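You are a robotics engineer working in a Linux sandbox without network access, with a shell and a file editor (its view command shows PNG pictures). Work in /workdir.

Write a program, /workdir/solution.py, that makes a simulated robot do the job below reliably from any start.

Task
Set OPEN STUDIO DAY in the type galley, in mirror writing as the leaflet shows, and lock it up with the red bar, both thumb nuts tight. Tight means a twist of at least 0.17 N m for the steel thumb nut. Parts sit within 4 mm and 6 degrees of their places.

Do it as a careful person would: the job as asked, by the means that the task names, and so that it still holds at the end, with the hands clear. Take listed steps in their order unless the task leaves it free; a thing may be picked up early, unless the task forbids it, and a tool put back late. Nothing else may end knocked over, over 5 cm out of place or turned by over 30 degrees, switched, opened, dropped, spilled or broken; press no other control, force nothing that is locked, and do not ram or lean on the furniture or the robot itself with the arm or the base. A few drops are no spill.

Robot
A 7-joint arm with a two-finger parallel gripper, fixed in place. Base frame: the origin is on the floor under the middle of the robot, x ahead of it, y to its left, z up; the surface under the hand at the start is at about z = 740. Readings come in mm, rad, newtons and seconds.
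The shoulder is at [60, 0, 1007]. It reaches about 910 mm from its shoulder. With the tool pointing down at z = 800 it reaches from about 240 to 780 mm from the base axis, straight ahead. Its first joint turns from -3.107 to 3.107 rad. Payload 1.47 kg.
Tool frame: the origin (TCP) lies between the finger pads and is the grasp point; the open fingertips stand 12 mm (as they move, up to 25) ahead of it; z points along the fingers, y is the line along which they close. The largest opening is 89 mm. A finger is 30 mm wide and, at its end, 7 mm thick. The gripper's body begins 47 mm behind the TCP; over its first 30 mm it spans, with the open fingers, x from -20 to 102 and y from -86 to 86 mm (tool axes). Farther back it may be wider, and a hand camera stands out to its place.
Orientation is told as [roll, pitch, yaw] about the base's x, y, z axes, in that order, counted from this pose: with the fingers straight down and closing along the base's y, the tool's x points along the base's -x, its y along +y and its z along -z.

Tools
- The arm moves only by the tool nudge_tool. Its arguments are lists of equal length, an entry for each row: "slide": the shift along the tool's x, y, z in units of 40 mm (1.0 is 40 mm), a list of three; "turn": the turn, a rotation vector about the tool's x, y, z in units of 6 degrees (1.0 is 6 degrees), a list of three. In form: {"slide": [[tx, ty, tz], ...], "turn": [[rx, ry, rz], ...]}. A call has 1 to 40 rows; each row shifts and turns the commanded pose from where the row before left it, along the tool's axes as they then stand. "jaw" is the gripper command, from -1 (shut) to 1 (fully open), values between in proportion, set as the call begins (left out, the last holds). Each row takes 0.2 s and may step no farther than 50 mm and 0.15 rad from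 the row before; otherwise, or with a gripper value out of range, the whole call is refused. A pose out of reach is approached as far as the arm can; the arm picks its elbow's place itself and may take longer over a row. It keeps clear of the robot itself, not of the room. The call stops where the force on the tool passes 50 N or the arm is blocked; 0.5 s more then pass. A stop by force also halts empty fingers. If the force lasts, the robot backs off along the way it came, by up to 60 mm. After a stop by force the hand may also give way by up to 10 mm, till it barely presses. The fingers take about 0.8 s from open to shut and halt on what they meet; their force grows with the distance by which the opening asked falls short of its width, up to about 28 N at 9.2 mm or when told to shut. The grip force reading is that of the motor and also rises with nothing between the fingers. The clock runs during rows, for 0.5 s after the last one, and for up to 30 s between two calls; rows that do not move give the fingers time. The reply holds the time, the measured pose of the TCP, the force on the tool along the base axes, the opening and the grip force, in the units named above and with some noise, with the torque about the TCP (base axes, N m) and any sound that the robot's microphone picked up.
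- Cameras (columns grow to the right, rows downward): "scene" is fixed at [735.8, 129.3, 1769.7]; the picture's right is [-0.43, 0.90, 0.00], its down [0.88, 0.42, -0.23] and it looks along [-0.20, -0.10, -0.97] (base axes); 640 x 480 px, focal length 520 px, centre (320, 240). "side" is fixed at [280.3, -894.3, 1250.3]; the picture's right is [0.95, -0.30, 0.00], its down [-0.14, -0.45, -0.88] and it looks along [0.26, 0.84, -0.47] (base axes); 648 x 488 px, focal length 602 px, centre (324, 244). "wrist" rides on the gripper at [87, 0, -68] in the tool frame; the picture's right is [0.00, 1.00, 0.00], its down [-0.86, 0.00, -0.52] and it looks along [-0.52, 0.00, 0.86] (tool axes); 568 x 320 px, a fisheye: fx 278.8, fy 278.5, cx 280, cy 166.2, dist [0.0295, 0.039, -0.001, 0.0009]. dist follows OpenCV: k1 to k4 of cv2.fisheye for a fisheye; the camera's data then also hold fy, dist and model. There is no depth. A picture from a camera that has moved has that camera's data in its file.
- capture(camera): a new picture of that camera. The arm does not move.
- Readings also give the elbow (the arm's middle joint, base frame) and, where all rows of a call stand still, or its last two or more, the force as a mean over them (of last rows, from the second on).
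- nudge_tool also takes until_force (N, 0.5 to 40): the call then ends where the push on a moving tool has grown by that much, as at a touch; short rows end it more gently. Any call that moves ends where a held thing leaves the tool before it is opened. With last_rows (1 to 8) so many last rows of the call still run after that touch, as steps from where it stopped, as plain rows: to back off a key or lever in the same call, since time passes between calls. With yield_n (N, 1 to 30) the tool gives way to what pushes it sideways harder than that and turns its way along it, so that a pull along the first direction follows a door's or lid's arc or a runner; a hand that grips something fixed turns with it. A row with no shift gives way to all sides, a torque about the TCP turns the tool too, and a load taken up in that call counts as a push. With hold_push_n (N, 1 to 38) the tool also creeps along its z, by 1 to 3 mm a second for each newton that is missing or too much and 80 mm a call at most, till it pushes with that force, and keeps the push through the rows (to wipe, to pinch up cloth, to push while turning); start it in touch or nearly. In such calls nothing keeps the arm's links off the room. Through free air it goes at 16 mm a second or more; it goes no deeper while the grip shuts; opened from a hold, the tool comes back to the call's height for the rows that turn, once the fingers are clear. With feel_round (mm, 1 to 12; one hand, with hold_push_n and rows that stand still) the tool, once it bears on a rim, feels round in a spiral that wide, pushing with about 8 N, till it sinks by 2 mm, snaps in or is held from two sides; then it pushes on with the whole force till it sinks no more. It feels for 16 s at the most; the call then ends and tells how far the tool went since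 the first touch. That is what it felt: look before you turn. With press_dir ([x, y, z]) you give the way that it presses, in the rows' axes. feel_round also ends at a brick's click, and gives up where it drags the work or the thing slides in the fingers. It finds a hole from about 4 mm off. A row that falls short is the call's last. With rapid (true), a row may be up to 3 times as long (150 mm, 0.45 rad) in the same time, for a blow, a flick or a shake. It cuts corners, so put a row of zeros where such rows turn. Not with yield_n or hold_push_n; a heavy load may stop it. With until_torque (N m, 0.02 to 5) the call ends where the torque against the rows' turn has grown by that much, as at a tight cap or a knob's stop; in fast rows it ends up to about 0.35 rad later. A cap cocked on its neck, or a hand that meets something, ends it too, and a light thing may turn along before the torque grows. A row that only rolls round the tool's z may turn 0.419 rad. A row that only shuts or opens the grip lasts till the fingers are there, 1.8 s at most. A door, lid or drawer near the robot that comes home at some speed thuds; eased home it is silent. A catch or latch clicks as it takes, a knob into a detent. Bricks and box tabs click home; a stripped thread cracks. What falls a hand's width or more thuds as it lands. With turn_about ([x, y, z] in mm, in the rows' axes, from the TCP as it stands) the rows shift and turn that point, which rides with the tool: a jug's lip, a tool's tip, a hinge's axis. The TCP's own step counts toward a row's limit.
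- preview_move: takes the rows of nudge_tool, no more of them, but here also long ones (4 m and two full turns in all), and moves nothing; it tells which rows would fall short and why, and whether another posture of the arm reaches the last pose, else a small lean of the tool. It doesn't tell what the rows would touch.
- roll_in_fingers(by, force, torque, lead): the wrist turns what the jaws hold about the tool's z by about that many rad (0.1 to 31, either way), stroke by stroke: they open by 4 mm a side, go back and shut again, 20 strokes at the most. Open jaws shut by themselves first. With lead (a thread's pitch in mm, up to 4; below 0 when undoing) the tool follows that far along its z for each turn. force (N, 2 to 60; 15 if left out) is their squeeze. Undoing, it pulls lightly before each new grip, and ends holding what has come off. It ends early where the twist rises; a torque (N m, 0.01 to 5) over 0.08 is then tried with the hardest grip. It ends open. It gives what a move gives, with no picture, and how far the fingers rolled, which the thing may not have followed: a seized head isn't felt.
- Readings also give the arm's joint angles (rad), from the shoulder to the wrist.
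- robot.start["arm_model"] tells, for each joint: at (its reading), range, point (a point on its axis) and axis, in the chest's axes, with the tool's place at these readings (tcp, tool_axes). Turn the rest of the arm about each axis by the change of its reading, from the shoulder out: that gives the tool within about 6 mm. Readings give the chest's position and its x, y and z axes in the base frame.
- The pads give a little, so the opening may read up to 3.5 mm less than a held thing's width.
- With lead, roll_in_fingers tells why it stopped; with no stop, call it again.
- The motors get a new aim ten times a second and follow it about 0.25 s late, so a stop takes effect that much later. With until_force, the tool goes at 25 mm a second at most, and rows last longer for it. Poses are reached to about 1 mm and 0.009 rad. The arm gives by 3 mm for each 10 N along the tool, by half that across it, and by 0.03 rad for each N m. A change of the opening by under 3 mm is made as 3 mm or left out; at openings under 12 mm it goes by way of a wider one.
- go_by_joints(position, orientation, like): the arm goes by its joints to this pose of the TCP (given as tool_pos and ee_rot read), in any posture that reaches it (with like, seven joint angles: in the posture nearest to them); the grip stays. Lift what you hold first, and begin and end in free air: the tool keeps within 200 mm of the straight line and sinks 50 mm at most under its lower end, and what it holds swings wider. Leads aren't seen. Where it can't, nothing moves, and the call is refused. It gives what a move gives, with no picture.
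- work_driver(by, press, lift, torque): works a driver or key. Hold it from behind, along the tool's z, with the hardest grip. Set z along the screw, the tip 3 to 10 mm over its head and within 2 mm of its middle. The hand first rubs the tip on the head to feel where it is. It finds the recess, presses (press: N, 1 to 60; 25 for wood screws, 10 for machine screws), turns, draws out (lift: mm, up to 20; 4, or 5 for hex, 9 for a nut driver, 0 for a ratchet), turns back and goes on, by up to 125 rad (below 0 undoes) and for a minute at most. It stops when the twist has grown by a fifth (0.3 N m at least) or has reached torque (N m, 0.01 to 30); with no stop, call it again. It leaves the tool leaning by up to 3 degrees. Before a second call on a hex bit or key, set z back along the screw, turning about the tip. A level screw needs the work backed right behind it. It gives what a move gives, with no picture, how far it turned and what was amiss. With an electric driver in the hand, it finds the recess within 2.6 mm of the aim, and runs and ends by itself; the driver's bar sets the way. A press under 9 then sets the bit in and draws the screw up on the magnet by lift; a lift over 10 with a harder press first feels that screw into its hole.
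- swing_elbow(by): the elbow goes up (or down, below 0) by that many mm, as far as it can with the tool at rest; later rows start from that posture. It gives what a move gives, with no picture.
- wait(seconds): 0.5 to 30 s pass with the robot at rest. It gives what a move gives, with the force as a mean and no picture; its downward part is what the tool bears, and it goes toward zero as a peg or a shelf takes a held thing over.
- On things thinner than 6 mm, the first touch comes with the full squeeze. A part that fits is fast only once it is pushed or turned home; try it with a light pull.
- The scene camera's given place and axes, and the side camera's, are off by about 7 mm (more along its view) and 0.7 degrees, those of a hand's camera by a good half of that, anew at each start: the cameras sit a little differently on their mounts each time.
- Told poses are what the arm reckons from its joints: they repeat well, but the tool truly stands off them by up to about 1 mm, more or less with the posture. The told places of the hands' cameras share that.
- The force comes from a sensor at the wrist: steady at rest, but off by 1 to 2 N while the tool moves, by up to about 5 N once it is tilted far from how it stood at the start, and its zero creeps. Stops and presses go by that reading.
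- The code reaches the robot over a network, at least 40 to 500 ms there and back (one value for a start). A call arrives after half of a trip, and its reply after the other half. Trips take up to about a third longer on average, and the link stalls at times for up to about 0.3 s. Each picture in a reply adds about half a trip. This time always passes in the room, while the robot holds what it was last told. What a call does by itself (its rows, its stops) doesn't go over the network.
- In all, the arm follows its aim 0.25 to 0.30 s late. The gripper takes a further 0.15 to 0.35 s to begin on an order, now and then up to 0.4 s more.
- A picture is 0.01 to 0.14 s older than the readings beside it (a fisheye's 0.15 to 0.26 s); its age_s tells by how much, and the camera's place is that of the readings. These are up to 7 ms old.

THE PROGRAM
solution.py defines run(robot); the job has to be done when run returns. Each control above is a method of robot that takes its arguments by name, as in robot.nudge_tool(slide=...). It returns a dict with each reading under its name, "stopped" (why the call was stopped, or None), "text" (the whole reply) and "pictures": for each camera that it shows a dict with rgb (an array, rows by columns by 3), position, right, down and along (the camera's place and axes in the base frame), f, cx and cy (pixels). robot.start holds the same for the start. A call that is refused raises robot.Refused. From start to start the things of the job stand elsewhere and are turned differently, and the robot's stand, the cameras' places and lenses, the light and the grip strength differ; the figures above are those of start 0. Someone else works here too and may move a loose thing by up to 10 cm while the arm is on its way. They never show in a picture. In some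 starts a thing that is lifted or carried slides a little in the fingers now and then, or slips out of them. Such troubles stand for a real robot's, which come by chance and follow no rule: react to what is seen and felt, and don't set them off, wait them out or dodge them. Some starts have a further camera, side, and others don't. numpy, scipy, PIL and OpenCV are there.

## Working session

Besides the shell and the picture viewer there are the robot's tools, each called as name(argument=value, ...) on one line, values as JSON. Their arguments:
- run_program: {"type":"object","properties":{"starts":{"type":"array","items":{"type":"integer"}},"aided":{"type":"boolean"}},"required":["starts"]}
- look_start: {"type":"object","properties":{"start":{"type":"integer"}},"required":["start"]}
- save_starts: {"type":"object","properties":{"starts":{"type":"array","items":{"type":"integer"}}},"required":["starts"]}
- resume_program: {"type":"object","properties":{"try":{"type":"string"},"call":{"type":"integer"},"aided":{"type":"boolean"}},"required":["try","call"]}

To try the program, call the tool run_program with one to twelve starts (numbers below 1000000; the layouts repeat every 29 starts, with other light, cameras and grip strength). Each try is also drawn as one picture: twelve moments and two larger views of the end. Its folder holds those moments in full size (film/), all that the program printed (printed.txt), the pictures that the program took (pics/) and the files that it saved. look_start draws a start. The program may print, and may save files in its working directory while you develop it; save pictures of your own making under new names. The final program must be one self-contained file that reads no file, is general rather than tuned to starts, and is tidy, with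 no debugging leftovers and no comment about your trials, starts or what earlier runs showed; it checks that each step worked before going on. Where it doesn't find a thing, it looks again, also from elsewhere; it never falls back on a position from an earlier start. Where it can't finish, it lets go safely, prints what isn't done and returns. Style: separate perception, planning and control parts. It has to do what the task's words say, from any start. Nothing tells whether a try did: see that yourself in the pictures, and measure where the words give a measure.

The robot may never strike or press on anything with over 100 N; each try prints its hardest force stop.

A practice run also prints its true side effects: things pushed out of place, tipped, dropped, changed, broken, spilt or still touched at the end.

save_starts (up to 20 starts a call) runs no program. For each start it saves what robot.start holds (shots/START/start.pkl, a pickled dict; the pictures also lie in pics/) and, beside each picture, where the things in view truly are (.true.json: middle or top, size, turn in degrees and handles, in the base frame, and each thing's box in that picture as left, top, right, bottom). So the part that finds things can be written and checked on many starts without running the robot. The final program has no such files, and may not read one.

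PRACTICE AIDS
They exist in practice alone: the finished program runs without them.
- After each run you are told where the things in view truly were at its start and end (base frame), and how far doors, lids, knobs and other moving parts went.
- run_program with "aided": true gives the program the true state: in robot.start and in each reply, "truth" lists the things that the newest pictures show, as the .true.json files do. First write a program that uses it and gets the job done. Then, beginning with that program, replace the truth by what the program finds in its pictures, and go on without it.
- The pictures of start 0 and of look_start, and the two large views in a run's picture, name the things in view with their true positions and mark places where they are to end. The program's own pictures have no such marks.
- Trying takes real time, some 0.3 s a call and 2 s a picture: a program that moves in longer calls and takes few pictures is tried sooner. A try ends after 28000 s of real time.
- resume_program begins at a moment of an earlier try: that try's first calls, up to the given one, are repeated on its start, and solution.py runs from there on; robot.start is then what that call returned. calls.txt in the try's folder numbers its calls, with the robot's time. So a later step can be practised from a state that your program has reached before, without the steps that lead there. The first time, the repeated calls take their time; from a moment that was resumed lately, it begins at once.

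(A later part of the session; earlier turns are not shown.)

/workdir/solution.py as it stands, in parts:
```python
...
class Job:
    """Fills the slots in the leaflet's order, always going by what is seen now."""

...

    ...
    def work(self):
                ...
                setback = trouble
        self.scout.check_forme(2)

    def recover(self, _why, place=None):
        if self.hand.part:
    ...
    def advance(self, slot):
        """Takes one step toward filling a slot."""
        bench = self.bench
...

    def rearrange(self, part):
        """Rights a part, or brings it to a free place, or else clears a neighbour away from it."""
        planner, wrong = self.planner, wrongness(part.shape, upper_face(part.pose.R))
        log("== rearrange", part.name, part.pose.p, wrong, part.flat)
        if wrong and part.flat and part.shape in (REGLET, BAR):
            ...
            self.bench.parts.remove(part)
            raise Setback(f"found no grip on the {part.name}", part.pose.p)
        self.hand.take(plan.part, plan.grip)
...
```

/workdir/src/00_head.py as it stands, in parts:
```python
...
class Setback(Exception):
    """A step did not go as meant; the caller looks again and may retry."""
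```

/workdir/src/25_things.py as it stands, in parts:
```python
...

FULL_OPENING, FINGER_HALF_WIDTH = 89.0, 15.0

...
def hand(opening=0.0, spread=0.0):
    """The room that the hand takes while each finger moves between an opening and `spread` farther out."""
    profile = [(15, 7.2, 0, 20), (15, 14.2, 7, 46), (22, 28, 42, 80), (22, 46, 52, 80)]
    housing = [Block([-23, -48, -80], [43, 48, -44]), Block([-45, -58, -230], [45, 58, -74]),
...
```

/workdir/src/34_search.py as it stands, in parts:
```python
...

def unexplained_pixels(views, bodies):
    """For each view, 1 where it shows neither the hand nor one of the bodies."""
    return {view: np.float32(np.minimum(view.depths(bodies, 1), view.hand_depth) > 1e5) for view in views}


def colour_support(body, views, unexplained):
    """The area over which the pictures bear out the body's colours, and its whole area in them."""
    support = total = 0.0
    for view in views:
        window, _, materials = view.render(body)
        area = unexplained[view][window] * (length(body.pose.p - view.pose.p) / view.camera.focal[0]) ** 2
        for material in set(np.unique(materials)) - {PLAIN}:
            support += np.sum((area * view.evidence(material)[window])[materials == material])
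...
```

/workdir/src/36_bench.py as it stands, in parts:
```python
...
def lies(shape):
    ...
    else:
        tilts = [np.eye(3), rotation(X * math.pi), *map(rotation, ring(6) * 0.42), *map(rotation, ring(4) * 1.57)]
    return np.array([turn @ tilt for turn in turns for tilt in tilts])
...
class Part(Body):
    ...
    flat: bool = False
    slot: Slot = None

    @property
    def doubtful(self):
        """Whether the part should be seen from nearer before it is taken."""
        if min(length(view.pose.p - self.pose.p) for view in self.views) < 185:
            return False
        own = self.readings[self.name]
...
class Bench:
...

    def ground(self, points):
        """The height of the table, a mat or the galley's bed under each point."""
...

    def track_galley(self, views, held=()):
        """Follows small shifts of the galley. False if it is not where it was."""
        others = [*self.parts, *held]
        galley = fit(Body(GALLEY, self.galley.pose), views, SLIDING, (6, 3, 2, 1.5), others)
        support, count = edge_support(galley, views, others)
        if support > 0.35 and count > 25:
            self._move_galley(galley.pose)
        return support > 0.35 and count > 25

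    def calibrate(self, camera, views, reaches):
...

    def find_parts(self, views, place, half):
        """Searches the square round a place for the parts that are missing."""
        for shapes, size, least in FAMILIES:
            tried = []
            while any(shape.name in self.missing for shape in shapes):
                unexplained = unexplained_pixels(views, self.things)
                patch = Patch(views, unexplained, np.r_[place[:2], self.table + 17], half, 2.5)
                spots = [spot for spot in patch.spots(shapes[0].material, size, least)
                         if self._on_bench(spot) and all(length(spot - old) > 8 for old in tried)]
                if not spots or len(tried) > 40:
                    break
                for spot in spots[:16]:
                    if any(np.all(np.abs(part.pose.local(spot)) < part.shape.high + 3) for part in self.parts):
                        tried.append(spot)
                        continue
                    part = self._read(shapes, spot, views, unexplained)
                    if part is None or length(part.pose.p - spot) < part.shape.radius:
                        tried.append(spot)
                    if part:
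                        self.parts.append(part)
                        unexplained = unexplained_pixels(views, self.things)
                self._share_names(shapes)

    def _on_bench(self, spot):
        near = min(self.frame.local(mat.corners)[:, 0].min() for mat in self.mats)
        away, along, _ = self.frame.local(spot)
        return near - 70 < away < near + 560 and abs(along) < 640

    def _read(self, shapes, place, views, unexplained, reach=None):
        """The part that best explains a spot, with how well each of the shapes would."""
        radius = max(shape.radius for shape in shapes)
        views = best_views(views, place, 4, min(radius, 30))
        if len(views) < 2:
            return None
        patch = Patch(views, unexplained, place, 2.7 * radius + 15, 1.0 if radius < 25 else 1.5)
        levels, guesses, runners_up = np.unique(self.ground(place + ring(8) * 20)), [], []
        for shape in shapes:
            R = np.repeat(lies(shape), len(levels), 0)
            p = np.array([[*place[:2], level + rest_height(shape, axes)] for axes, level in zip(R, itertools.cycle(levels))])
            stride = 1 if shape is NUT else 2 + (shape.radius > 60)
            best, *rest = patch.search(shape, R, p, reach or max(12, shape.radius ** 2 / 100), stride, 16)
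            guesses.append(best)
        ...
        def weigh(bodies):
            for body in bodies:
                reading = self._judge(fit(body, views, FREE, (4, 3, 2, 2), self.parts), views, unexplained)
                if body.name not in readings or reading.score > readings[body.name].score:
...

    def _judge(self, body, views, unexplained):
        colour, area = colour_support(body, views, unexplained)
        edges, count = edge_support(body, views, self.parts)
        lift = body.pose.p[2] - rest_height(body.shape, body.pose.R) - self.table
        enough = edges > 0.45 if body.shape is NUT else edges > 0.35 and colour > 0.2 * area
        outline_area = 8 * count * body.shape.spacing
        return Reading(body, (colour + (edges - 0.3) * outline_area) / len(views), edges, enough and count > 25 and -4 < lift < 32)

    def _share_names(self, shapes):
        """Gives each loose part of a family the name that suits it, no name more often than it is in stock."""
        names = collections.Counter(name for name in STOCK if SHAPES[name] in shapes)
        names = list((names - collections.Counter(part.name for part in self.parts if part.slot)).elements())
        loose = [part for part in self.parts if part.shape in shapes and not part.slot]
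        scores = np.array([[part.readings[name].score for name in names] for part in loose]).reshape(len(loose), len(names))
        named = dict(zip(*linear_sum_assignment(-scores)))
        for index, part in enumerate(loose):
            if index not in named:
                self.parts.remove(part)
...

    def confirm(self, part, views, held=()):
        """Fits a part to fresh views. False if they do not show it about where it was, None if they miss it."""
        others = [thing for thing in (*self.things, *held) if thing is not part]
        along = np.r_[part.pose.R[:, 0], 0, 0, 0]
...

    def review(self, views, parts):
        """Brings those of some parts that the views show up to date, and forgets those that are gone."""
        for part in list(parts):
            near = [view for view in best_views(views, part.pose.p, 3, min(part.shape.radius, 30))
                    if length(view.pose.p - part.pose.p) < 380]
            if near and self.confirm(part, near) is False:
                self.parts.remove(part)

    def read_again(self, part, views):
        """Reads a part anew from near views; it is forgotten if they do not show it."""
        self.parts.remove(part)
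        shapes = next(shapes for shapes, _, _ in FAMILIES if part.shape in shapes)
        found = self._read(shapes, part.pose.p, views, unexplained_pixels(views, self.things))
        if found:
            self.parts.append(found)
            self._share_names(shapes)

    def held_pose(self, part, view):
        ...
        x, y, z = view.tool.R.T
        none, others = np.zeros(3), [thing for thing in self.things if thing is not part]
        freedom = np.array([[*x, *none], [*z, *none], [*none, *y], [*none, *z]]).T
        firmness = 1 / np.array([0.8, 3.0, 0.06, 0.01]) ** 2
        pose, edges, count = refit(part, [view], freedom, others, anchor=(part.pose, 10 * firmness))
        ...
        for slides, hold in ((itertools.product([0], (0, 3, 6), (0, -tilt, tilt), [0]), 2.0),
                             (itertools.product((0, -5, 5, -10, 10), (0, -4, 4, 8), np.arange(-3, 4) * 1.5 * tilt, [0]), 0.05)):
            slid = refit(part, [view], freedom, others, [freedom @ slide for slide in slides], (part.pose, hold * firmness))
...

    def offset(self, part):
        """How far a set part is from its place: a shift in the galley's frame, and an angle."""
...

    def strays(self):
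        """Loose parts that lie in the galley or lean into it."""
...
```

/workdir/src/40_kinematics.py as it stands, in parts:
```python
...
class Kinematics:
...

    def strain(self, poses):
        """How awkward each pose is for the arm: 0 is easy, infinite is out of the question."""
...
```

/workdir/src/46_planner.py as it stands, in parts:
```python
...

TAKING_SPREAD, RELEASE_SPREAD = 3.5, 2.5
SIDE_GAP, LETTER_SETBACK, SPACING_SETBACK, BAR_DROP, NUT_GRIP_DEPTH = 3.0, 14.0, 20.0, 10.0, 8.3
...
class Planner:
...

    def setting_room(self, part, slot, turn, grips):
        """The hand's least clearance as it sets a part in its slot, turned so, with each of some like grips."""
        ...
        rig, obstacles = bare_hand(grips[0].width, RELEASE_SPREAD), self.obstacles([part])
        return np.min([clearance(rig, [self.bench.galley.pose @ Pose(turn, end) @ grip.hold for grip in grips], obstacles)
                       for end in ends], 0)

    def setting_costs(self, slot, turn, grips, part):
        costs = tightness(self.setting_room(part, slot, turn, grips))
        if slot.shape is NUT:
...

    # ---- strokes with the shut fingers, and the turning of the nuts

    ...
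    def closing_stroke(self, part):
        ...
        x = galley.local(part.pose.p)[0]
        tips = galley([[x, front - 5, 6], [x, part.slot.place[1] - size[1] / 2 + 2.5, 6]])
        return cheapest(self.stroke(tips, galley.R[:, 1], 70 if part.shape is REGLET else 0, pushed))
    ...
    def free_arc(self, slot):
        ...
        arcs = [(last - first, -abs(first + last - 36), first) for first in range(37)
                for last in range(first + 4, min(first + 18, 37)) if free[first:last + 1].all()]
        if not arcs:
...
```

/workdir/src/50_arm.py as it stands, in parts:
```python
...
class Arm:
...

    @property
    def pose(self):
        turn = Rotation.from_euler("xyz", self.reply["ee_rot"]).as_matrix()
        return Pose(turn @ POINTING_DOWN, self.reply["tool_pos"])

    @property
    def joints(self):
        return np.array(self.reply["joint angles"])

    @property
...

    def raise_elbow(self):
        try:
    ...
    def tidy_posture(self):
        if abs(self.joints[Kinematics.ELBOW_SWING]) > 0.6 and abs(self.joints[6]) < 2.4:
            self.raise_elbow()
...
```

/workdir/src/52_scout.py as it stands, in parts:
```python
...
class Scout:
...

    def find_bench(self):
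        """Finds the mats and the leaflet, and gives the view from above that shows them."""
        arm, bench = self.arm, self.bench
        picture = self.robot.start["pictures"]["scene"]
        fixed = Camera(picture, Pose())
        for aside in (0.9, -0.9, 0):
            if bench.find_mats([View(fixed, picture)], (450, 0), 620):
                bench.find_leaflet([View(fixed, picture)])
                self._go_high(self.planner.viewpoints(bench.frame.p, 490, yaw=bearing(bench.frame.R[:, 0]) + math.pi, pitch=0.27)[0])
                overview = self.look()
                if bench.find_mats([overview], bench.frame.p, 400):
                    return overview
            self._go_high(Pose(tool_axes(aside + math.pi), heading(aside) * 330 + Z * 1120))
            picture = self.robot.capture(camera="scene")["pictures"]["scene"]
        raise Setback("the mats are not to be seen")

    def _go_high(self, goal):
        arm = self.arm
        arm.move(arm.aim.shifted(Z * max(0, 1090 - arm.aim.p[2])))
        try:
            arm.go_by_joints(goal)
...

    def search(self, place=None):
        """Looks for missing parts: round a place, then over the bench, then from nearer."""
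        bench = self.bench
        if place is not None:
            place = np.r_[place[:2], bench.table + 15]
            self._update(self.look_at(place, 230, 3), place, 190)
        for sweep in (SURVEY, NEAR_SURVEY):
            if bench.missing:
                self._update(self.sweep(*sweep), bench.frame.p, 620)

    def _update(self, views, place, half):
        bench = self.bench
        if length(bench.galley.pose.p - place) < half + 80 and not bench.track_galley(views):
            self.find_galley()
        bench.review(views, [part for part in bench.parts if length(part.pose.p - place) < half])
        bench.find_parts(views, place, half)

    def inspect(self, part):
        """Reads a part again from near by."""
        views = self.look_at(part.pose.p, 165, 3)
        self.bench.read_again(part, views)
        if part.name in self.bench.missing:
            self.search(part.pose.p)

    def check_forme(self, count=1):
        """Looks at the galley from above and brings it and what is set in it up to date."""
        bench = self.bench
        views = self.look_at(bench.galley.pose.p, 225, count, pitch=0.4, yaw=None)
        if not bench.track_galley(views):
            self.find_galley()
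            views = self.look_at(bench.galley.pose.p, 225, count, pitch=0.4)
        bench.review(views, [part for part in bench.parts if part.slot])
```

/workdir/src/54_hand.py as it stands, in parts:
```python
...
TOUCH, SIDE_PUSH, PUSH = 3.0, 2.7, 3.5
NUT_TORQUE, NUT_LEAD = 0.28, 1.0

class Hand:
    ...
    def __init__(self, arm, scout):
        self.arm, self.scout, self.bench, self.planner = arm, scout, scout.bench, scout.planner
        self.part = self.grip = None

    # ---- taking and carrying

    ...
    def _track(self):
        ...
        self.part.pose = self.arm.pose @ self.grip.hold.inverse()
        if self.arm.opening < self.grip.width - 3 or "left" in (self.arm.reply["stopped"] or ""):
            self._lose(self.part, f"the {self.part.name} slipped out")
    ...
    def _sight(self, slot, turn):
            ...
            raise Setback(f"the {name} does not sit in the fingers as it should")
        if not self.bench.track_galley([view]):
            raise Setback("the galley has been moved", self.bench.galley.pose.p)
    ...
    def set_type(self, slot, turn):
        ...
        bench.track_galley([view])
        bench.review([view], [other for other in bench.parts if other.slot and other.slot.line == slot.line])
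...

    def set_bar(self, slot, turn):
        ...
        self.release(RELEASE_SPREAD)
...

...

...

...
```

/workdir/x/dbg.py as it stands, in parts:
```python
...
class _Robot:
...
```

View /workdir/v/a.png

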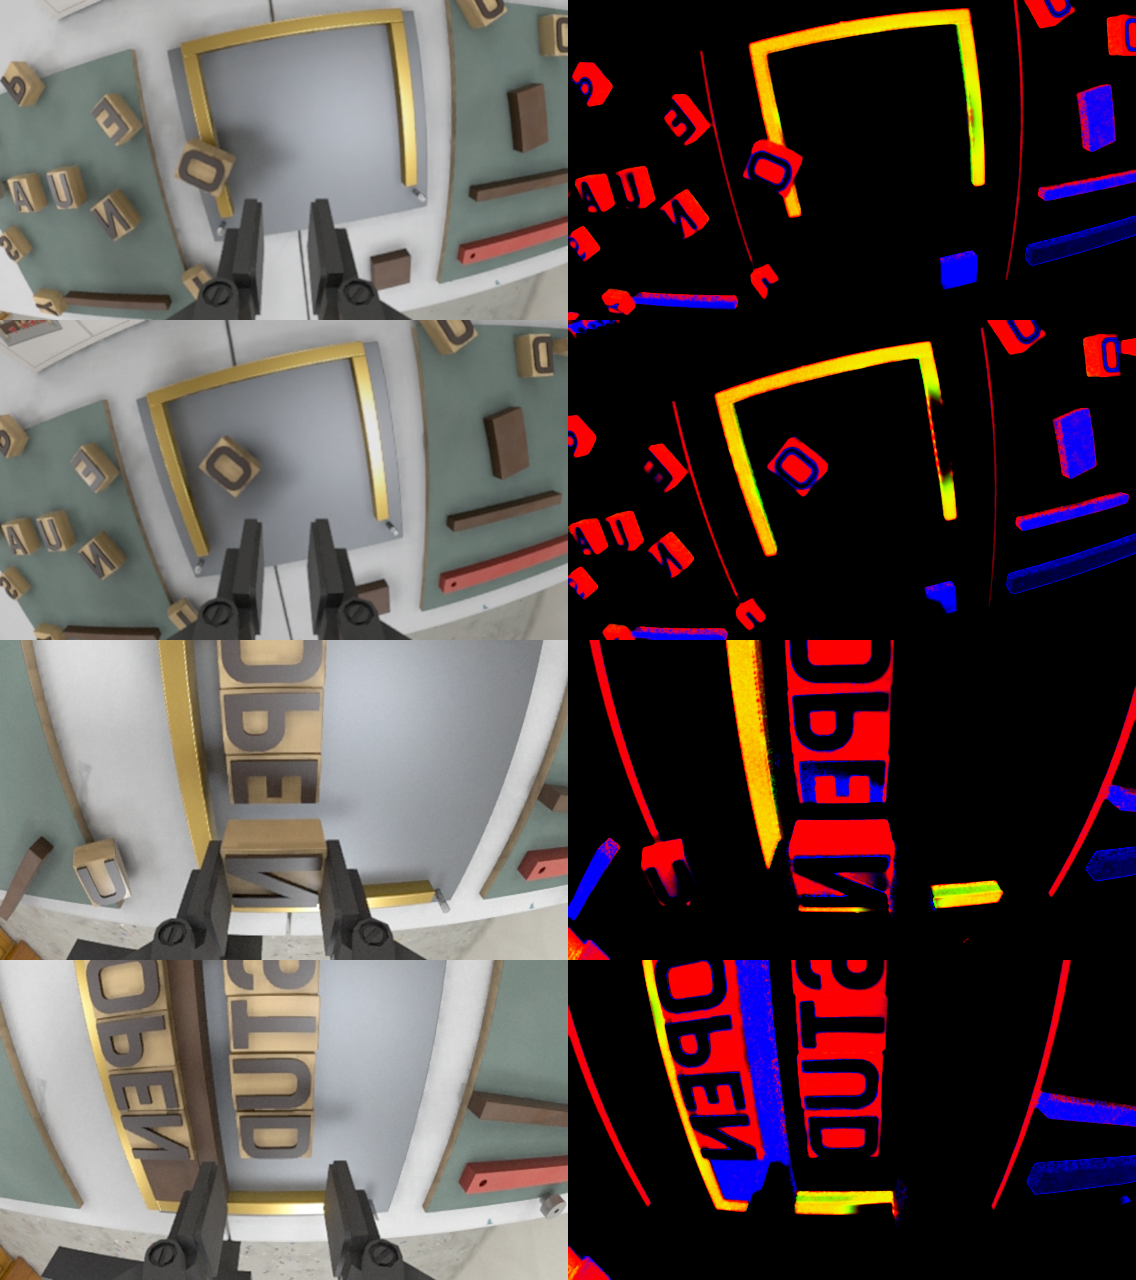

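```bash
cd /workdir
python - <<'E'
import sys; sys.path.insert(0,'x')
from ed import *
sub('00_head.py','''    """A step did not go as meant; the caller looks again and may retry."""
''','''    """A step did not go as meant. The job looks again, round the place if one is given, and retries."""

    def __init__(self, why, place=None):
        super().__init__(why)
        self.place = place
''')
between('34_search.py','def unexplained_pixels','def colour_support','''def unexplained_pixels(views, bodies):
    """For each view, 1 where it shows neither the hand nor one of the bodies. Of the galley only brass counts."""
    masks, galleys = {}, [body for body in bodies if body.shape is GALLEY]
    for view in views:
        taken = np.minimum(view.depths([body for body in bodies if body not in galleys], 1), view.hand_depth) < 1e5
        if galleys:
            taken |= (view.depths(galleys, 1) < 1e5) & (cv2.dilate(view.evidence(BRASS), np.ones((5, 5))) > -0.3)
        masks[view] = np.float32(~taken)
    return masks


''')
sub('36_bench.py',"*map(rotation, ring(6) * 0.42), *map(rotation, ring(4) * 1.57)]","*map(rotation, [*ring(6) * 0.42, *ring(4) * 0.9, *ring(4) * 1.57])]")
sub('36_bench.py','''    slot: Slot = None

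''','''    slot: Slot = None
    home: bool = False

''')
sub('36_bench.py','''    def ground(self, points):''','''    @property
    def set_parts(self):
        return sorted((part for part in self.parts if part.slot), key=lambda part: SLOTS.index(part.slot))

    @property
    def empty_slots(self):
        return [slot for slot in SLOTS if all(part.slot is not slot for part in self.parts)]

    def ground(self, points):''')
between('36_bench.py','    def find_parts','    def _on_bench','''    def find_parts(self, views, place, half):
        """Searches the square round a place for the parts that are missing."""
        for shapes, size, least in FAMILIES:
            tried = []
            while any(shape.name in self.missing for shape in shapes):
                unexplained = unexplained_pixels(views, self.things)
                patch = Patch(views, unexplained, np.r_[place[:2], self.table + 17], half, 2.5)
                spots = [spot for spot in patch.spots(shapes[0].material, size, least)
                         if self._on_bench(spot) and all(length(spot - old) > 8 for old in tried)]
                if not spots or len(tried) > 40:
                    break
                for spot in spots[:16]:
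                    covered = any(np.all(np.abs(part.pose.local(spot)) < part.shape.high + 3) for part in self.parts)
                    part = None if covered else self._read(shapes, spot, views, unexplained, [self.galley])
                    if part is None or length(part.pose.p - spot) < part.shape.radius:
                        tried.append(spot)
                    if part:
                        self.parts.append(part)
                        unexplained = unexplained_pixels(views, self.things)
                self._share_names(shapes)

    def find_perched_parts(self, views, place, half):
        """Searches for missing parts on top of those known ones that the views bear out least."""
        def support(part):
            return edge_support(part, best_views(views, part.pose.p, 3, 20), self.things)[0]

        unexplained = unexplained_pixels(views, [self.galley, self.leaflet])
        beneath = sorted((part for part in self.parts if length(part.pose.p - place) < half), key=support)[:5]
        spots = [part.pose([x, 0, 0]) + Z * 18 for part in beneath for x in spaced(part.shape.low[0], part.shape.high[0], 45)]
        spots = [spot for i, spot in enumerate(spots) if all(length(spot - other) > 25 for other in spots[:i])]
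        for name in self.missing:
            found = [self._read([SHAPES[name]], spot, views, unexplained, self.things, 30) for spot in spots]
            found = [part for part in found if part and part.readings[name].edges > 0.48]
            log("perched", name, [(part.pose.p, part.readings[name].edges, part.readings[name].score) for part in found])
            if found:
                self.parts.append(max(found, key=lambda part: part.readings[name].score))

''')
between('36_bench.py','    def _read(','        for shape in shapes:\n            R = np.repeat','''    def _levels(self, place, supports):
        """The heights at which something may lie near a place: on the ground or on one of some things."""
        points = place + np.vstack([ring(8) * 20, ring(4) * 8])
        levels, above = list(np.unique(self.ground(points))), points + Z * 200
        for body in supports:
            depth, _ = body.shape.trace(body.pose.local(above), np.tile(-body.pose.R[2], (len(points), 1)))
            top = above[0, 2] - depth.min()
            if self.table < top < self.table + 50 and all(abs(top - level) > 5 for level in levels):
                levels.append(top)
        return levels

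    def _read(self, shapes, place, views, unexplained, supports, reach=None):
        """The part that best explains a spot, with how well each of the shapes would."""
        radius = max(shape.radius for shape in shapes)
        views = best_views(views, place, 4, min(radius, 30))
        if len(views) < 2:
            return None
        patch = Patch(views, unexplained, place, 2.7 * radius + 15 + (reach or 0), 1.0 if radius < 25 else 1.5)
        levels, guesses, runners_up = self._levels(place, supports), [], []
''')
sub('36_bench.py',"patch.search(shape, R, p, reach or max(12, shape.radius ** 2 / 100), stride, 16)","patch.search(shape, R, p, max(reach or 12, shape.radius ** 2 / 100), stride, 16)")
sub('36_bench.py',"fit(body, views, FREE, (4, 3, 2, 2), self.parts), views","fit(body, views, FREE, (4, 3, 2, 2), self.things), views")
between('36_bench.py','    def _judge','    def _share_names','''    def _judge(self, body, views, unexplained):
        colour, area = colour_support(body, views, unexplained)
        edges, count = edge_support(body, views, self.things)
        lift = body.pose.p[2] - rest_height(body.shape, body.pose.R) - self.table
        core = Body(block("core", np.maximum(body.shape.size - 14, 1), PLAIN), Pose())
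        possible = -4 < lift < 42 and clearance([core], [body.pose], self.parts)[0] > 0
        enough = edges > 0.45 if body.shape is NUT else edges > 0.35 and colour > 0.2 * area
        score = (colour + (edges - 0.3) * 8 * count * body.shape.spacing) / len(views)
        return Reading(body, score if possible else min(score, 0), edges, possible and enough and count > 25)

''')
sub('36_bench.py',"scores = np.array([[part.readings[name].score for name in names] for part in loose]).reshape(len(loose), len(names))\n        named = dict(zip(*linear_sum_assignment(-scores)))",
"scores = [[part.readings[name].score if name in part.readings else -1e6 for name in names] for part in loose]\n        named = dict(zip(*linear_sum_assignment(-np.reshape(scores, (len(loose), len(names))))))")
sub('36_bench.py',"if index not in named:","if index not in named or names[named[index]] not in part.readings:")
sub('36_bench.py',"found = self._read(shapes, part.pose.p, views, unexplained_pixels(views, self.things))","found = self._read(shapes, part.pose.p, views, unexplained_pixels(views, self.things), [self.galley])")
between('36_bench.py','    def review','    def read_again','''    def review(self, views, parts):
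        """Brings those of some parts that the views show up to date, and forgets those that are gone."""
        for part in [part for part in parts if not self.is_enclosed(part)]:
            near = [view for view in best_views(views, part.pose.p, 3, min(part.shape.radius, 30))
                    if length(view.pose.p - part.pose.p) < 380]
            if near and self.confirm(part, near) is False:
                self.parts.remove(part)
            elif part.home and self.offset(part)[0][1] < -3.5:
                part.home = False

    def is_enclosed(self, part):
        """Whether a set part is held fast by one of a later line."""
        return bool(part.slot) and any(other.home and other.slot.line > part.slot.line for other in self.parts)

''')
between('36_bench.py','    def offset','    def strays','''    def offset(self, part, slot=None):
        """How far a part is from its slot: a shift in the galley's frame, and an angle."""
        pose, place = self.galley.pose.inverse() @ part.pose, (slot or part.slot).place
        if part.shape is NUT:
            return pose.p - place, angle_between(pose.R[:, 2], Z)
        return pose.p - place, min(length(rotation_vector(pose.R @ same)) for same in symmetries(part.shape))

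    def match_slots(self):
        """Counts a part as set if it stands in or before its slot and all earlier slots are filled."""
        def stands_in(part, slot):
            (x, y, z), angle = self.offset(part, slot)
            room = 6 if slot.line >= len(FORME) else 48
            return abs(x) < 4.5 and -room < y < 4.5 and -3 < z < (9 if part.shape is NUT else 3) and angle < 0.12

        gap = False
        for slot in SLOTS:
            part = next((part for part in self.parts if part.slot is slot), None)
            if part and (gap or not stands_in(part, slot)) and not (part.home or self.is_enclosed(part)):
                part.slot = None
            elif not part and not gap:
                for part in self.parts:
                    if part.shape is slot.shape and not part.slot and stands_in(part, slot):
                        part.slot = slot
                        break
            gap = gap or slot in self.empty_slots

''')
sub('36_bench.py',"firmness = 1 / np.array([0.8, 3.0, 0.06, 0.01]) ** 2","firmness = 1 / np.array([0.5, 3.0, 0.06, 0.01]) ** 2")
sub('36_bench.py',"np.arange(-3, 4) * 1.5 * tilt, [0]), 0.05)","np.arange(-3, 4) * 1.5 * tilt, [0]), 0.02)")

sub('25_things.py',"profile = [(15, 7.2, 0, 20), (15, 14.2, 7, 46)","profile = [(15.5, 7.2, 0, 20), (15.5, 14.2, 7, 46)")
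sub('25_things.py',"89.0, 15.0","89.0, 15.5")
sub('46_planner.py',"    def setting_room(self, part, slot, turn, grips):","    def setting_room(self, part, slot, turn, grips, height=0.0):")
sub('46_planner.py',"Pose(turn, end) @ grip.hold for grip in grips], obstacles)\n","Pose(turn, end + Z * height) @ grip.hold for grip in grips], obstacles)\n")
sub('46_planner.py',"costs = tightness(self.setting_room(part, slot, turn, grips))","costs = sum(tightness(self.setting_room(part, slot, turn, grips, height)) for height in (0, 3))")
sub('46_planner.py',"min(first + 18, 37)","min(first + 21, 37)")

sub('40_kinematics.py','''    def strain(self''','''    def best_elbow_height(self, pose):
        return self.forward(self.solve([pose])[0])[3][0, 3, 2]

    def strain(self''')
sub('50_arm.py',"if abs(self.joints[Kinematics.ELBOW_SWING]) > 0.6 and abs(self.joints[6]) < 2.4:","log('elbow', self.kinematics.best_elbow_height(self.pose) - self.reply['elbow'][2], self.joints[2]) if abs(self.joints[2]) > 0.6 else 0\n        if self.reply[\"elbow\"][2] < self.kinematics.best_elbow_height(self.pose) - 25 and abs(self.joints[6]) < 2.4:")
sub('50_arm.py','''    def raise_elbow''','''    def spin(self, by):
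        """Turns the tool about its own axis, in the long rows that such a turn allows."""
        start, count = self.aim, math.ceil(abs(by) / 0.4)
        self.follow([start @ Pose(rotation(Z * by * (i + 1) / count)) for i in range(count)])

    def raise_elbow''')

between('52_scout.py','    def find_bench','    def _go_high','''    def find_bench(self):
        """Finds the mats and the leaflet, and gives the view from above that shows them."""
        bench, picture = self.bench, self.robot.start["pictures"]["scene"]
        fixed = Camera(picture, Pose())
        for aside in (0.9, -0.9, 0):
            scene = [View(fixed, picture)]
            if bench.find_mats(scene, (450, 0), 620):
                bench.leaflet = None
                bench.find_leaflet(scene)
                facing = bearing(bench.frame.R[:, 0]) + math.pi
                for pose in self.planner.viewpoints(bench.frame.p, 490, yaw=facing, pitch=0.27):
                    self._go_high(pose)
                    overview = self.look()
                    if bench.find_mats([overview], bench.frame.p, 400):
                        return overview
            self._go_high(Pose(tool_axes(aside + math.pi), heading(aside) * 330 + Z * 1120))
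            picture = self.robot.capture(camera="scene")["pictures"]["scene"]
        raise Setback("the mats are not to be seen")

''')
between('52_scout.py','    def search',None,'''    def search(self, place=None):
        """Looks for missing parts: round a place, then over the bench, then from nearer."""
        bench = self.bench
        if place is not None:
            place = np.r_[place[:2], bench.table + 15]
            self._update(self.look_at(place, 230, 3), place, 190)
            if bench.missing:
                self._update(self.look_at(place, 300, 4), place, 260)
        for sweep in (SURVEY, NEAR_SURVEY):
            if bench.missing:
                self._update(self.sweep(*sweep), bench.frame.p, 620)

    def _update(self, views, place, half):
        bench = self.bench
        if length(bench.galley.pose.p - place) < half + 80 and bench.track_galley(views) is False:
            self.find_galley()
        near = [part for part in bench.parts if length(part.pose.p - place) < half]
        bench.find_parts(views, place, half)
        if bench.missing:
            bench.find_perched_parts(views, place, 0.7 * half)
        bench.review(views, [part for part in near if part in bench.parts])
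        bench.find_parts(views, place, half)
        bench.match_slots()

    def inspect(self, part):
        """Reads a part again from near by."""
        self.bench.read_again(part, self.look_at(part.pose.p, 165, 3))
        if part.name in self.bench.missing:
            self.search(part.pose.p)

    def check_forme(self, count=1):
        """Looks at the galley from above and brings it and what is set in it up to date."""
        bench = self.bench
        views = self.look_at(bench.galley.pose.p, 225, count, pitch=0.4)
        if not bench.track_galley(views):
            self.find_galley()
            views = self.look_at(bench.galley.pose.p, 225, count, pitch=0.4)
        self.check_set_parts(views, bench.set_parts)

    def check_set_parts(self, views, parts):
        """Checks set parts against some views; if one seems gone, looks again from elsewhere."""
        bench = self.bench
        bench.review(views, parts)
        for part in [part for part in parts if part not in bench.parts]:
            bench.parts.append(part)
            bench.review(self.look_at(part.pose.p, 190, 2), [part])
            if part not in bench.parts:
                self.search(part.pose.p)
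                break
        else:
            bench.match_slots()


''')
sub('36_bench.py','''        """Follows small shifts of the galley. False if it is not where it was."""
        others = [*self.parts, *held]
        galley = fit(Body(GALLEY, self.galley.pose), views, SLIDING, (6, 3, 2, 1.5), others)
        support, count = edge_support(galley, views, others)
        if support > 0.35 and count > 25:
            self._move_galley(galley.pose)
        return support > 0.35 and count > 25
''','''        """Follows small shifts of the galley. False if it is not where it was, None if the views miss it."""
        galley = fit(Body(GALLEY, self.galley.pose), views, SLIDING, (6, 3, 2, 1.5), self.parts)
        support, count = edge_support(galley, views, self.parts)
        log("galley", support, count, self.galley.pose.local(galley.pose.p)[:2], self.galley.pose.distance(galley.pose)[1])
        if count < 25:
            return None
        if support > 0.35:
            self._move_galley(galley.pose)
        return bool(support > 0.35)
''')
sub('36_bench.py',"def track_galley(self, views, held=()):","def track_galley(self, views):")
sub('36_bench.py',"def confirm(self, part, views, held=()):","def confirm(self, part, views):")
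sub('36_bench.py',"for thing in (*self.things, *held) if","for thing in self.things if")

sub('54_hand.py','"left" in (self.arm.reply["stopped"] or "")','"left the tool" in (self.arm.reply["stopped"] or "")')
sub('54_hand.py','''        if not self.bench.track_galley([view]):''','''        if self.bench.track_galley([view]) is False:''')
sub('54_hand.py','''        bench.review([view], [other for other in bench.parts if other.slot and other.slot.line == slot.line])
        log("set", part.name, *(self.bench.offset(part) if part in self.bench.parts else ["LOST"]))''','''        self.scout.check_set_parts([view], [other for other in bench.set_parts if other.slot.line == slot.line])
        log("set", part.name, *(self.bench.offset(part) if part.slot and part in self.bench.parts else ["LOST"]))''')
sub('54_hand.py','''        self._seat(part, slot, slot.place, turn)

    def screw_on''','''        self._seat(part, slot, slot.place, turn)

    def screw_on''')
between('54_hand.py','    def screw_on','    # ---- strokes','''    def set_nut(self, slot):
        """Sets the held nut on its stud and gives it a first turn."""
        part, (yaw, stroke) = self.part, self.planner.free_arc(slot)
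        self.carry(self._over(self._upright(yaw), slot.place, HOVER))
        self._sight(slot, self._upright(yaw))
        turn = self._upright(yaw)
        if length(self.grip.hold.inverse().p[:2]) > 2.2 or angle_between(self.grip.hold.R[:, 2], -Z) > 0.12:
            raise Setback("the nut sits askew in the fingers")
        self._descend(turn, slot.place, STUD_HEIGHT + 3, STUD_HEIGHT - 4, exact=True)
        log("nut down", self._height(), self.bench.galley.pose.local(self.part.pose.p) - slot.place, self.grip.hold.p, self.arm.reply["stopped"])
        self.part = None
        self._seat(part, slot, slot.place + Z * (STUD_HEIGHT - BAR.size[2]), turn)
        self.turned[slot] = self.arm.roll(stroke, force=15, torque=NUT_TORQUE, lead=NUT_LEAD)

    def _upright(self, yaw):
        """The held nut's axes in the galley's frame when it stands upright and the tool has a yaw."""
        turn = self.bench.galley.pose.R.T @ tool_axes(yaw) @ self.grip.hold.R.T
        return rotation_between(turn[:, 2], Z) @ turn

    def tighten(self, nut):
        """Turns a nut down its stud, stroke by stroke, until the wrist feels the twist asked for."""
        arm, bench, slot = self.arm, self.bench, nut.slot
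        (yaw, stroke), thread = self.planner.free_arc(slot), STUD_HEIGHT - BAR.size[2]

        def grip():
            rise = max(0, thread - self.turned[slot] * NUT_LEAD / math.tau)
            nut.pose = Pose(nut.pose.R, bench.galley.pose(slot.place + Z * rise))
            return Pose(tool_axes(yaw), nut.pose.p + Z * (NUT.high[2] - NUT_GRIP_DEPTH + 0.8 + fingertip(2 * NUT_RADIUS)))

        self.scout.fly(grip().shifted(Z * 30), 2 * NUT_RADIUS + 13)
        view = self.scout.look()
        if bench.track_galley([view]) is False or not bench.confirm(nut, [view]) or length(bench.offset(nut)[0][:2]) > 3:
            self.turned[slot] = 0.0
            self._lose(nut, "the nut is not on its stud")
        if not arm.feel(grip(), TOUCH + 1, step=3):
            self._withdraw()
            raise Setback("the fingers met something on the way down", nut.pose.p)
        for _ in range(math.ceil(NUT_TURNING / stroke)):
            torque = NUT_TORQUE if self.turned[slot] < NUT_TURNING else LEAST_NUT_TORQUE
            self.turned[slot] += arm.roll(stroke, force=15, torque=torque, lead=NUT_LEAD)
            log("rolled", self.turned[slot], arm.reply["strokes"], arm.reply["stopped"], self.bench.galley.pose.local(arm.pose.p), arm.joints[6], arm.opening)
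            if arm.reply["stopped"]:
                nut.home = "torque asked for" in arm.reply["stopped"]
                break
            arm.spin(-((yaw - yaw_and_lean(arm.aim.R)[0] + 1) % math.tau - 1))
            arm.move(grip(), rest=1)
        grip()
        self._withdraw()

''')
sub('54_hand.py',"NUT_TORQUE, NUT_LEAD = 0.28, 1.0","NUT_TORQUE, LEAST_NUT_TORQUE, NUT_LEAD, NUT_TURNING = 0.26, 0.21, 1.0, 50.0")
sub('54_hand.py',"        self.part = self.grip = None\n","        self.part = self.grip = None\n        self.turned = collections.defaultdict(float)\n")
between('54_hand.py','    def close_up','    def tip_over','''    def close_up(self, part):
        """Pushes a set part, and the line behind it, up to the head. Gives by how much it fell short."""
        arm, bench, stroke = self.arm, self.bench, self.planner.closing_stroke(part)
        if not stroke:
            raise Setback("there is no room for the fingers", part.pose.p)
        self._begin(stroke)
        end, way = stroke.poses[-1], bench.galley.pose.R[:, 1]
        if (end.p - arm.aim.p) @ way < 7 or arm.feel(end.shifted(-6 * way), PUSH):
            arm.feel(end, PUSH, step=0.6)
        short = max(0, (end.p - arm.pose.p) @ way - OVERTRAVEL)
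        log("pushed", part.name, (end.p - arm.pose.p) @ way - OVERTRAVEL, arm.force, arm.reply["stopped"])
        arm.move(arm.aim.shifted(-4 * way), step=4)
        for other in bench.set_parts:
            if other is part or other.slot.line < part.slot.line:
                other.pose = other.pose.shifted(way * max(0, -bench.offset(other)[0][1] - short))
        return short

''')
sub('46_planner.py',"size[1] / 2 + 2.5, 6]","size[1] / 2 + OVERTRAVEL, 6]")
sub('46_planner.py',"TAKING_SPREAD, RELEASE_SPREAD = 3.5, 2.5","TAKING_SPREAD, RELEASE_SPREAD, OVERTRAVEL = 3.5, 2.5, 2.5")
E
cat > src/56_job.py <<'E'
# =============================================================================
# Control: the job
# =============================================================================

MOST_STEPS_PER_SLOT, MOST_SURVEYS, MOST_SEARCHES = 24, 3, 3
PLACE_TOLERANCE, ANGLE_TOLERANCE = 4.0, math.radians(6)


class Job:
    """Fills the slots in the leaflet's order, always going by what is seen now."""

    def __init__(self, robot):
        self.robot, self.arm, self.bench = robot, Arm(robot), Bench()
        self.scout = Scout(robot, self.arm, self.bench)
        self.planner, self.hand = self.scout.planner, Hand(self.arm, self.scout)
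        self.pushes, self.searches = collections.Counter(), collections.Counter()

    def run(self):
        try:
            if any(self.attempt(self.scout.survey) for _ in range(MOST_SURVEYS)):
                self.work()
        finally:
            self.stand_clear()
            self.report()

    def attempt(self, step, *arguments):
        """Takes a step. False if it met a setback, which is then kept for the recovery."""
        self.setback = None
        try:
            step(*arguments)
        except (Setback, self.robot.Refused) as trouble:
            print(f"Setback: {trouble}.")
            self.setback = trouble
        return self.setback is None

    def open_slots(self):
        """The slots that are empty or, for the nuts, not yet tight."""
        done = [part.slot for part in self.bench.set_parts if part.home or part.shape is not NUT]
        return [slot for slot in SLOTS if slot not in done]

    def work(self):
        steps, checked = collections.Counter(), False
        while self.setback or self.open_slots() or not checked:
            slot = next(iter(self.open_slots()), None)
            steps[slot] += 1
            if steps[slot] > MOST_STEPS_PER_SLOT or self.searches[slot] > MOST_SEARCHES:
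                return
            if self.setback:
                self.attempt(self.recover, getattr(self.setback, "place", None))
            elif slot:
                self.attempt(self.advance, slot)
            else:
                checked = self.attempt(self.scout.check_forme, 2) and not self.open_slots()

    def recover(self, place):
        if self.hand.part:
            self.hand.let_go()
        if place is not None:
            self.scout.search(place)

    def advance(self, slot):
        """Takes one step toward filling a slot."""
        bench = self.bench
        strays = bench.strays()
        if not strays and slot.shape is not REGLET and self.slack_parts(slot):
            return self.close_up(self.slack_parts(slot))
        if slot not in bench.empty_slots:
            return self.hand.tighten(next(part for part in bench.parts if part.slot is slot))
        loose = [part for part in bench.parts if part.shape is slot.shape and not part.slot]
        if not loose and not strays:
            self.searches[slot] += 1
            return self.scout.search(bench.galley.pose.p)
        part = max(loose or strays, key=lambda part: (part in strays, bench.frame.local(part.pose.p)[1]))
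        first = next((stray for stray in strays if stray is not part), part)
        first = self.planner.burden(first) or first
        if first.doubtful and not first.inspected:
            return self.scout.inspect(first)
        plan = self.planner.setting(part, slot) if first is part and part in loose else None
        log("== slot", SLOTS.index(slot), first.name, first.pose.p, plan and plan.cost)
        if plan:
            self.set(plan, slot)
        else:
            self.rearrange(first)

    def set(self, plan, slot):
        turn = self.bench.galley.pose.R.T @ plan.goal.R
        self.hand.take(plan.part, plan.grip)
        if slot.shape is NUT:
            self.hand.set_nut(slot)
        elif slot.shape is BAR:
            self.hand.set_bar(slot, turn)
            self.scout.check_forme(2)
        else:
            self.hand.set_type(slot, turn)

    def rearrange(self, part):
        """Rights a part, or brings it to a free place, or else clears a neighbour away from it."""
        planner, wrong = self.planner, wrongness(part.shape, upper_face(part.pose.R))
        log("== rearrange", part.name, part.pose.p, wrong, part.flat)
        if wrong and part.flat and part.shape in (REGLET, BAR) and part not in self.bench.strays():
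            stroke = planner.tipping_stroke(part)
            if stroke:
                return self.hand.tip_over(part, stroke)
        plans = itertools.chain((planner.relaying(part, righting) for righting in ([1, 0] if wrong else [0])),
                                (planner.relaying(other, 0) for other in planner.neighbours(part)))
        plan = next(filter(None, plans), None)
        if plan is None:
            self.bench.parts.remove(part)
            raise Setback(f"found no grip on the {part.name}", part.pose.p)
        self.hand.take(plan.part, plan.grip)
        self.hand.lay_down(plan.goal)

    def slack_parts(self, slot):
        """The parts of the line before a slot that have yet to be pushed up to the head."""
        return [part for part in self.bench.set_parts
                if part.slot.line == slot.line - 1 < len(FORME) and not part.home and not self.bench.is_enclosed(part)]

    def close_up(self, parts):
        """Pushes parts home; one that stops at the same place time and again is as far as it goes."""
        for part in parts:
            short = self.hand.close_up(part)
            part.home = short < 1.8 + 0.5 * self.pushes[part.slot]
            self.pushes[part.slot] += 1
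        self.scout.check_forme()

    def stand_clear(self):
        if self.hand.part:
            self.attempt(self.hand.let_go)
        self.attempt(self.arm.move, self.arm.aim.shifted(Z * np.clip(self.bench.table + 200 - self.arm.aim.p[2], 0, 120)))

    def report(self):
        faults = [f"the {slot.shape.name} of line {slot.line + 1} is not set" for slot in self.bench.empty_slots]
        for part in self.bench.set_parts:
            shift, angle = self.bench.offset(part)
            if length(shift) > PLACE_TOLERANCE or angle > ANGLE_TOLERANCE:
                faults.append(f"the {part.name} of line {part.slot.line + 1} is {length(shift):.0f} mm off its place")
            if part.shape is NUT and not part.home:
                faults.append("a thumb nut is not tight")
        print("Not done: " + "; ".join(faults) + "." if faults else "The forme is set and locked up.")


def run(robot):
    Job(robot).run()


E
python - <<'E'
import sys; sys.path.insert(0,'/workdir/x')
from ed import *
sub('56_job.py',"        self.pushes, self.searches = collections.Counter(), collections.Counter()\n","        self.pushes, self.searches, self.setback = collections.Counter(), collections.Counter(), None\n")
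sub('56_job.py',"if first.doubtful and not first.inspected:","if first.doubtful:")
sub('56_job.py',"            self.scout.check_forme(2)\n        else:","            self.scout.check_forme(2)\n            plan.part.home = plan.part.slot is slot\n        else:")
sub('36_bench.py',"    home: bool = False\n","    home: bool = False\n    inspected: bool = False\n")
sub('36_bench.py',"        if min(length(view.pose.p - self.pose.p) for view in self.views) < 185:\n","        if self.inspected:\n")
sub('36_bench.py',"        if found:\n            self.parts.append(found)","        if found:\n            found.inspected = True\n            self.parts.append(found)")
between('52_scout.py','    def inspect','    def check_forme','''    def inspect(self, part):
        """Reads a part again from near by."""
        bench, views = self.bench, self.look_at(part.pose.p, 165, 3)
        bench.read_again(part, views)
        if part.name in bench.missing:
            self._update(views, part.pose.p, 120)
        if part.name in bench.missing:
            self.search(part.pose.p)
        for other in bench.parts:
            other.inspected |= length(other.pose.p - part.pose.p) < 10

''')
sub('36_bench.py',"            found.inspected = True\n","")
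sub('/workdir/x/dbg.py',"closed=set(j.closed_lines),","")
sub('/workdir/x/dbg.py',"""_C.write(f"{_S['calls']} {o['clock']:.0f}""","""_C.write(f"{_S['calls']} {o['clock']:.0f} R{time.time()-_S['t']:.0f}""")
sub('/workdir/x/dbg.py',"    for p in B.parts: log('END',p.name,*(B.offset(p) if p.slot else ['loose']))","    log('END',[(p.name[:2],B.offset(p)[0][:2]) for p in B.set_parts],[p.name for p in B.parts if not p.slot])")
E
bash build.sh; cat x/t4.py; cat x/all.sh
```

```text
from dev import *
def build(k,verbose=True):
    t=time.time(); cam,V,st=load(k); sv=View(Camera(st['pictures']['scene'],Pose()),st['pictures']['scene'])
    top=[v for v in V if v.tag=='top89']; sur=top+[v for v in V if v.tag=='survey']; B=Bench()
    ok=B.find_mats([sv],[450,0],620); f0=B.frame.p; ok2=B.find_mats(top,B.frame.p,400)
    B.find_leaflet([sv]); B.find_galley(sur,B.frame.p,170); B.calibrate(cam,sur,(6,4,3,2)); t1=time.time()-t
    B.find_parts(sur,B.frame.p,620); B.calibrate(cam,sur,(3,2,2,1.5))
    T=sur[-1].truth; g=T[0]
    print(k,ok,ok2,(f0-B.frame.p)[:2],'table',round(B.table,2),'mount',cam.mount.p,'galley',B.galley.pose.p[:2]-g['centre'][:2],round(math.degrees(wrap(bearing(B.galley.pose.R[:,0])-math.radians(g['yaw']))),1),'missing',dict(B.missing),'t',round(t1),round(time.time()-t))
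    out=[]
    for b in B.parts:
        tr=[t_ for t_ in T if length(np.array(t_['centre'][:2])-b.pose.p[:2])<12]; r=b.readings[b.name]; sec=max([x.score for n,x in b.readings.items() if n!=b.name],default=0)
        tilt=math.degrees(angle_between(b.pose.R[:,2],Z)); msg=''
        if b.shape not in LETTERS and tilt>90 and b.shape is not NUT: tilt=180-tilt
        if tr:
            t_=tr[0]; e=math.degrees(bearing(b.pose.R[:,0]))-t_['yaw']; m=180 if len(symmetries(b.shape))>1 else 360; e=(e+m/2)%m-m/2
            if (len(b.name)==1 and t_['name'][-6].upper()!=b.name) or abs(tilt-t_['tilt'])>4 or (abs(e)>3 and tilt<45) or length(np.array(t_['centre'])-b.pose.p)>3: msg=f"!!{t_['name'][-6:]} e{e:.0f} tt{t_['tilt']} d{np.array(t_['centre'])-b.pose.p}"
        out.append(f"{b.name[:3]}:{r.edges:.2f}/{(r.score-sec)/r.score:.2f}/n{len(b.views)}"+('' if b.flat and tilt<5 else f'/t{tilt:.0f}')+msg)
    if verbose: print('   ',' '.join(out))
    return cam,V,B,sur,sv
if __name__=='__main__':
    for k in map(int,sys.argv[1:]):
        cam,V,B,sur,sv=build(k); pickle.dump(([(b.name,b.pose.R,b.pose.p) for b in B.parts+[B.galley]+B.mats+[B.leaflet]],cam.mount.R,cam.mount.p),open(f'c{k}.pkl','wb'))
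        cv2.imwrite(f'../v/b{k}.png',draw(sur[0],B.things+B.mats,z=2.5,label=True))
export OMP_NUM_THREADS=1 OPENBLAS_NUM_THREADS=1
python $1 0 1 2 4 19 > o1.txt 2>&1 & python $1 20 21 24 26 28 > o2.txt 2>&1; wait; cat o1.txt o2.txt
```

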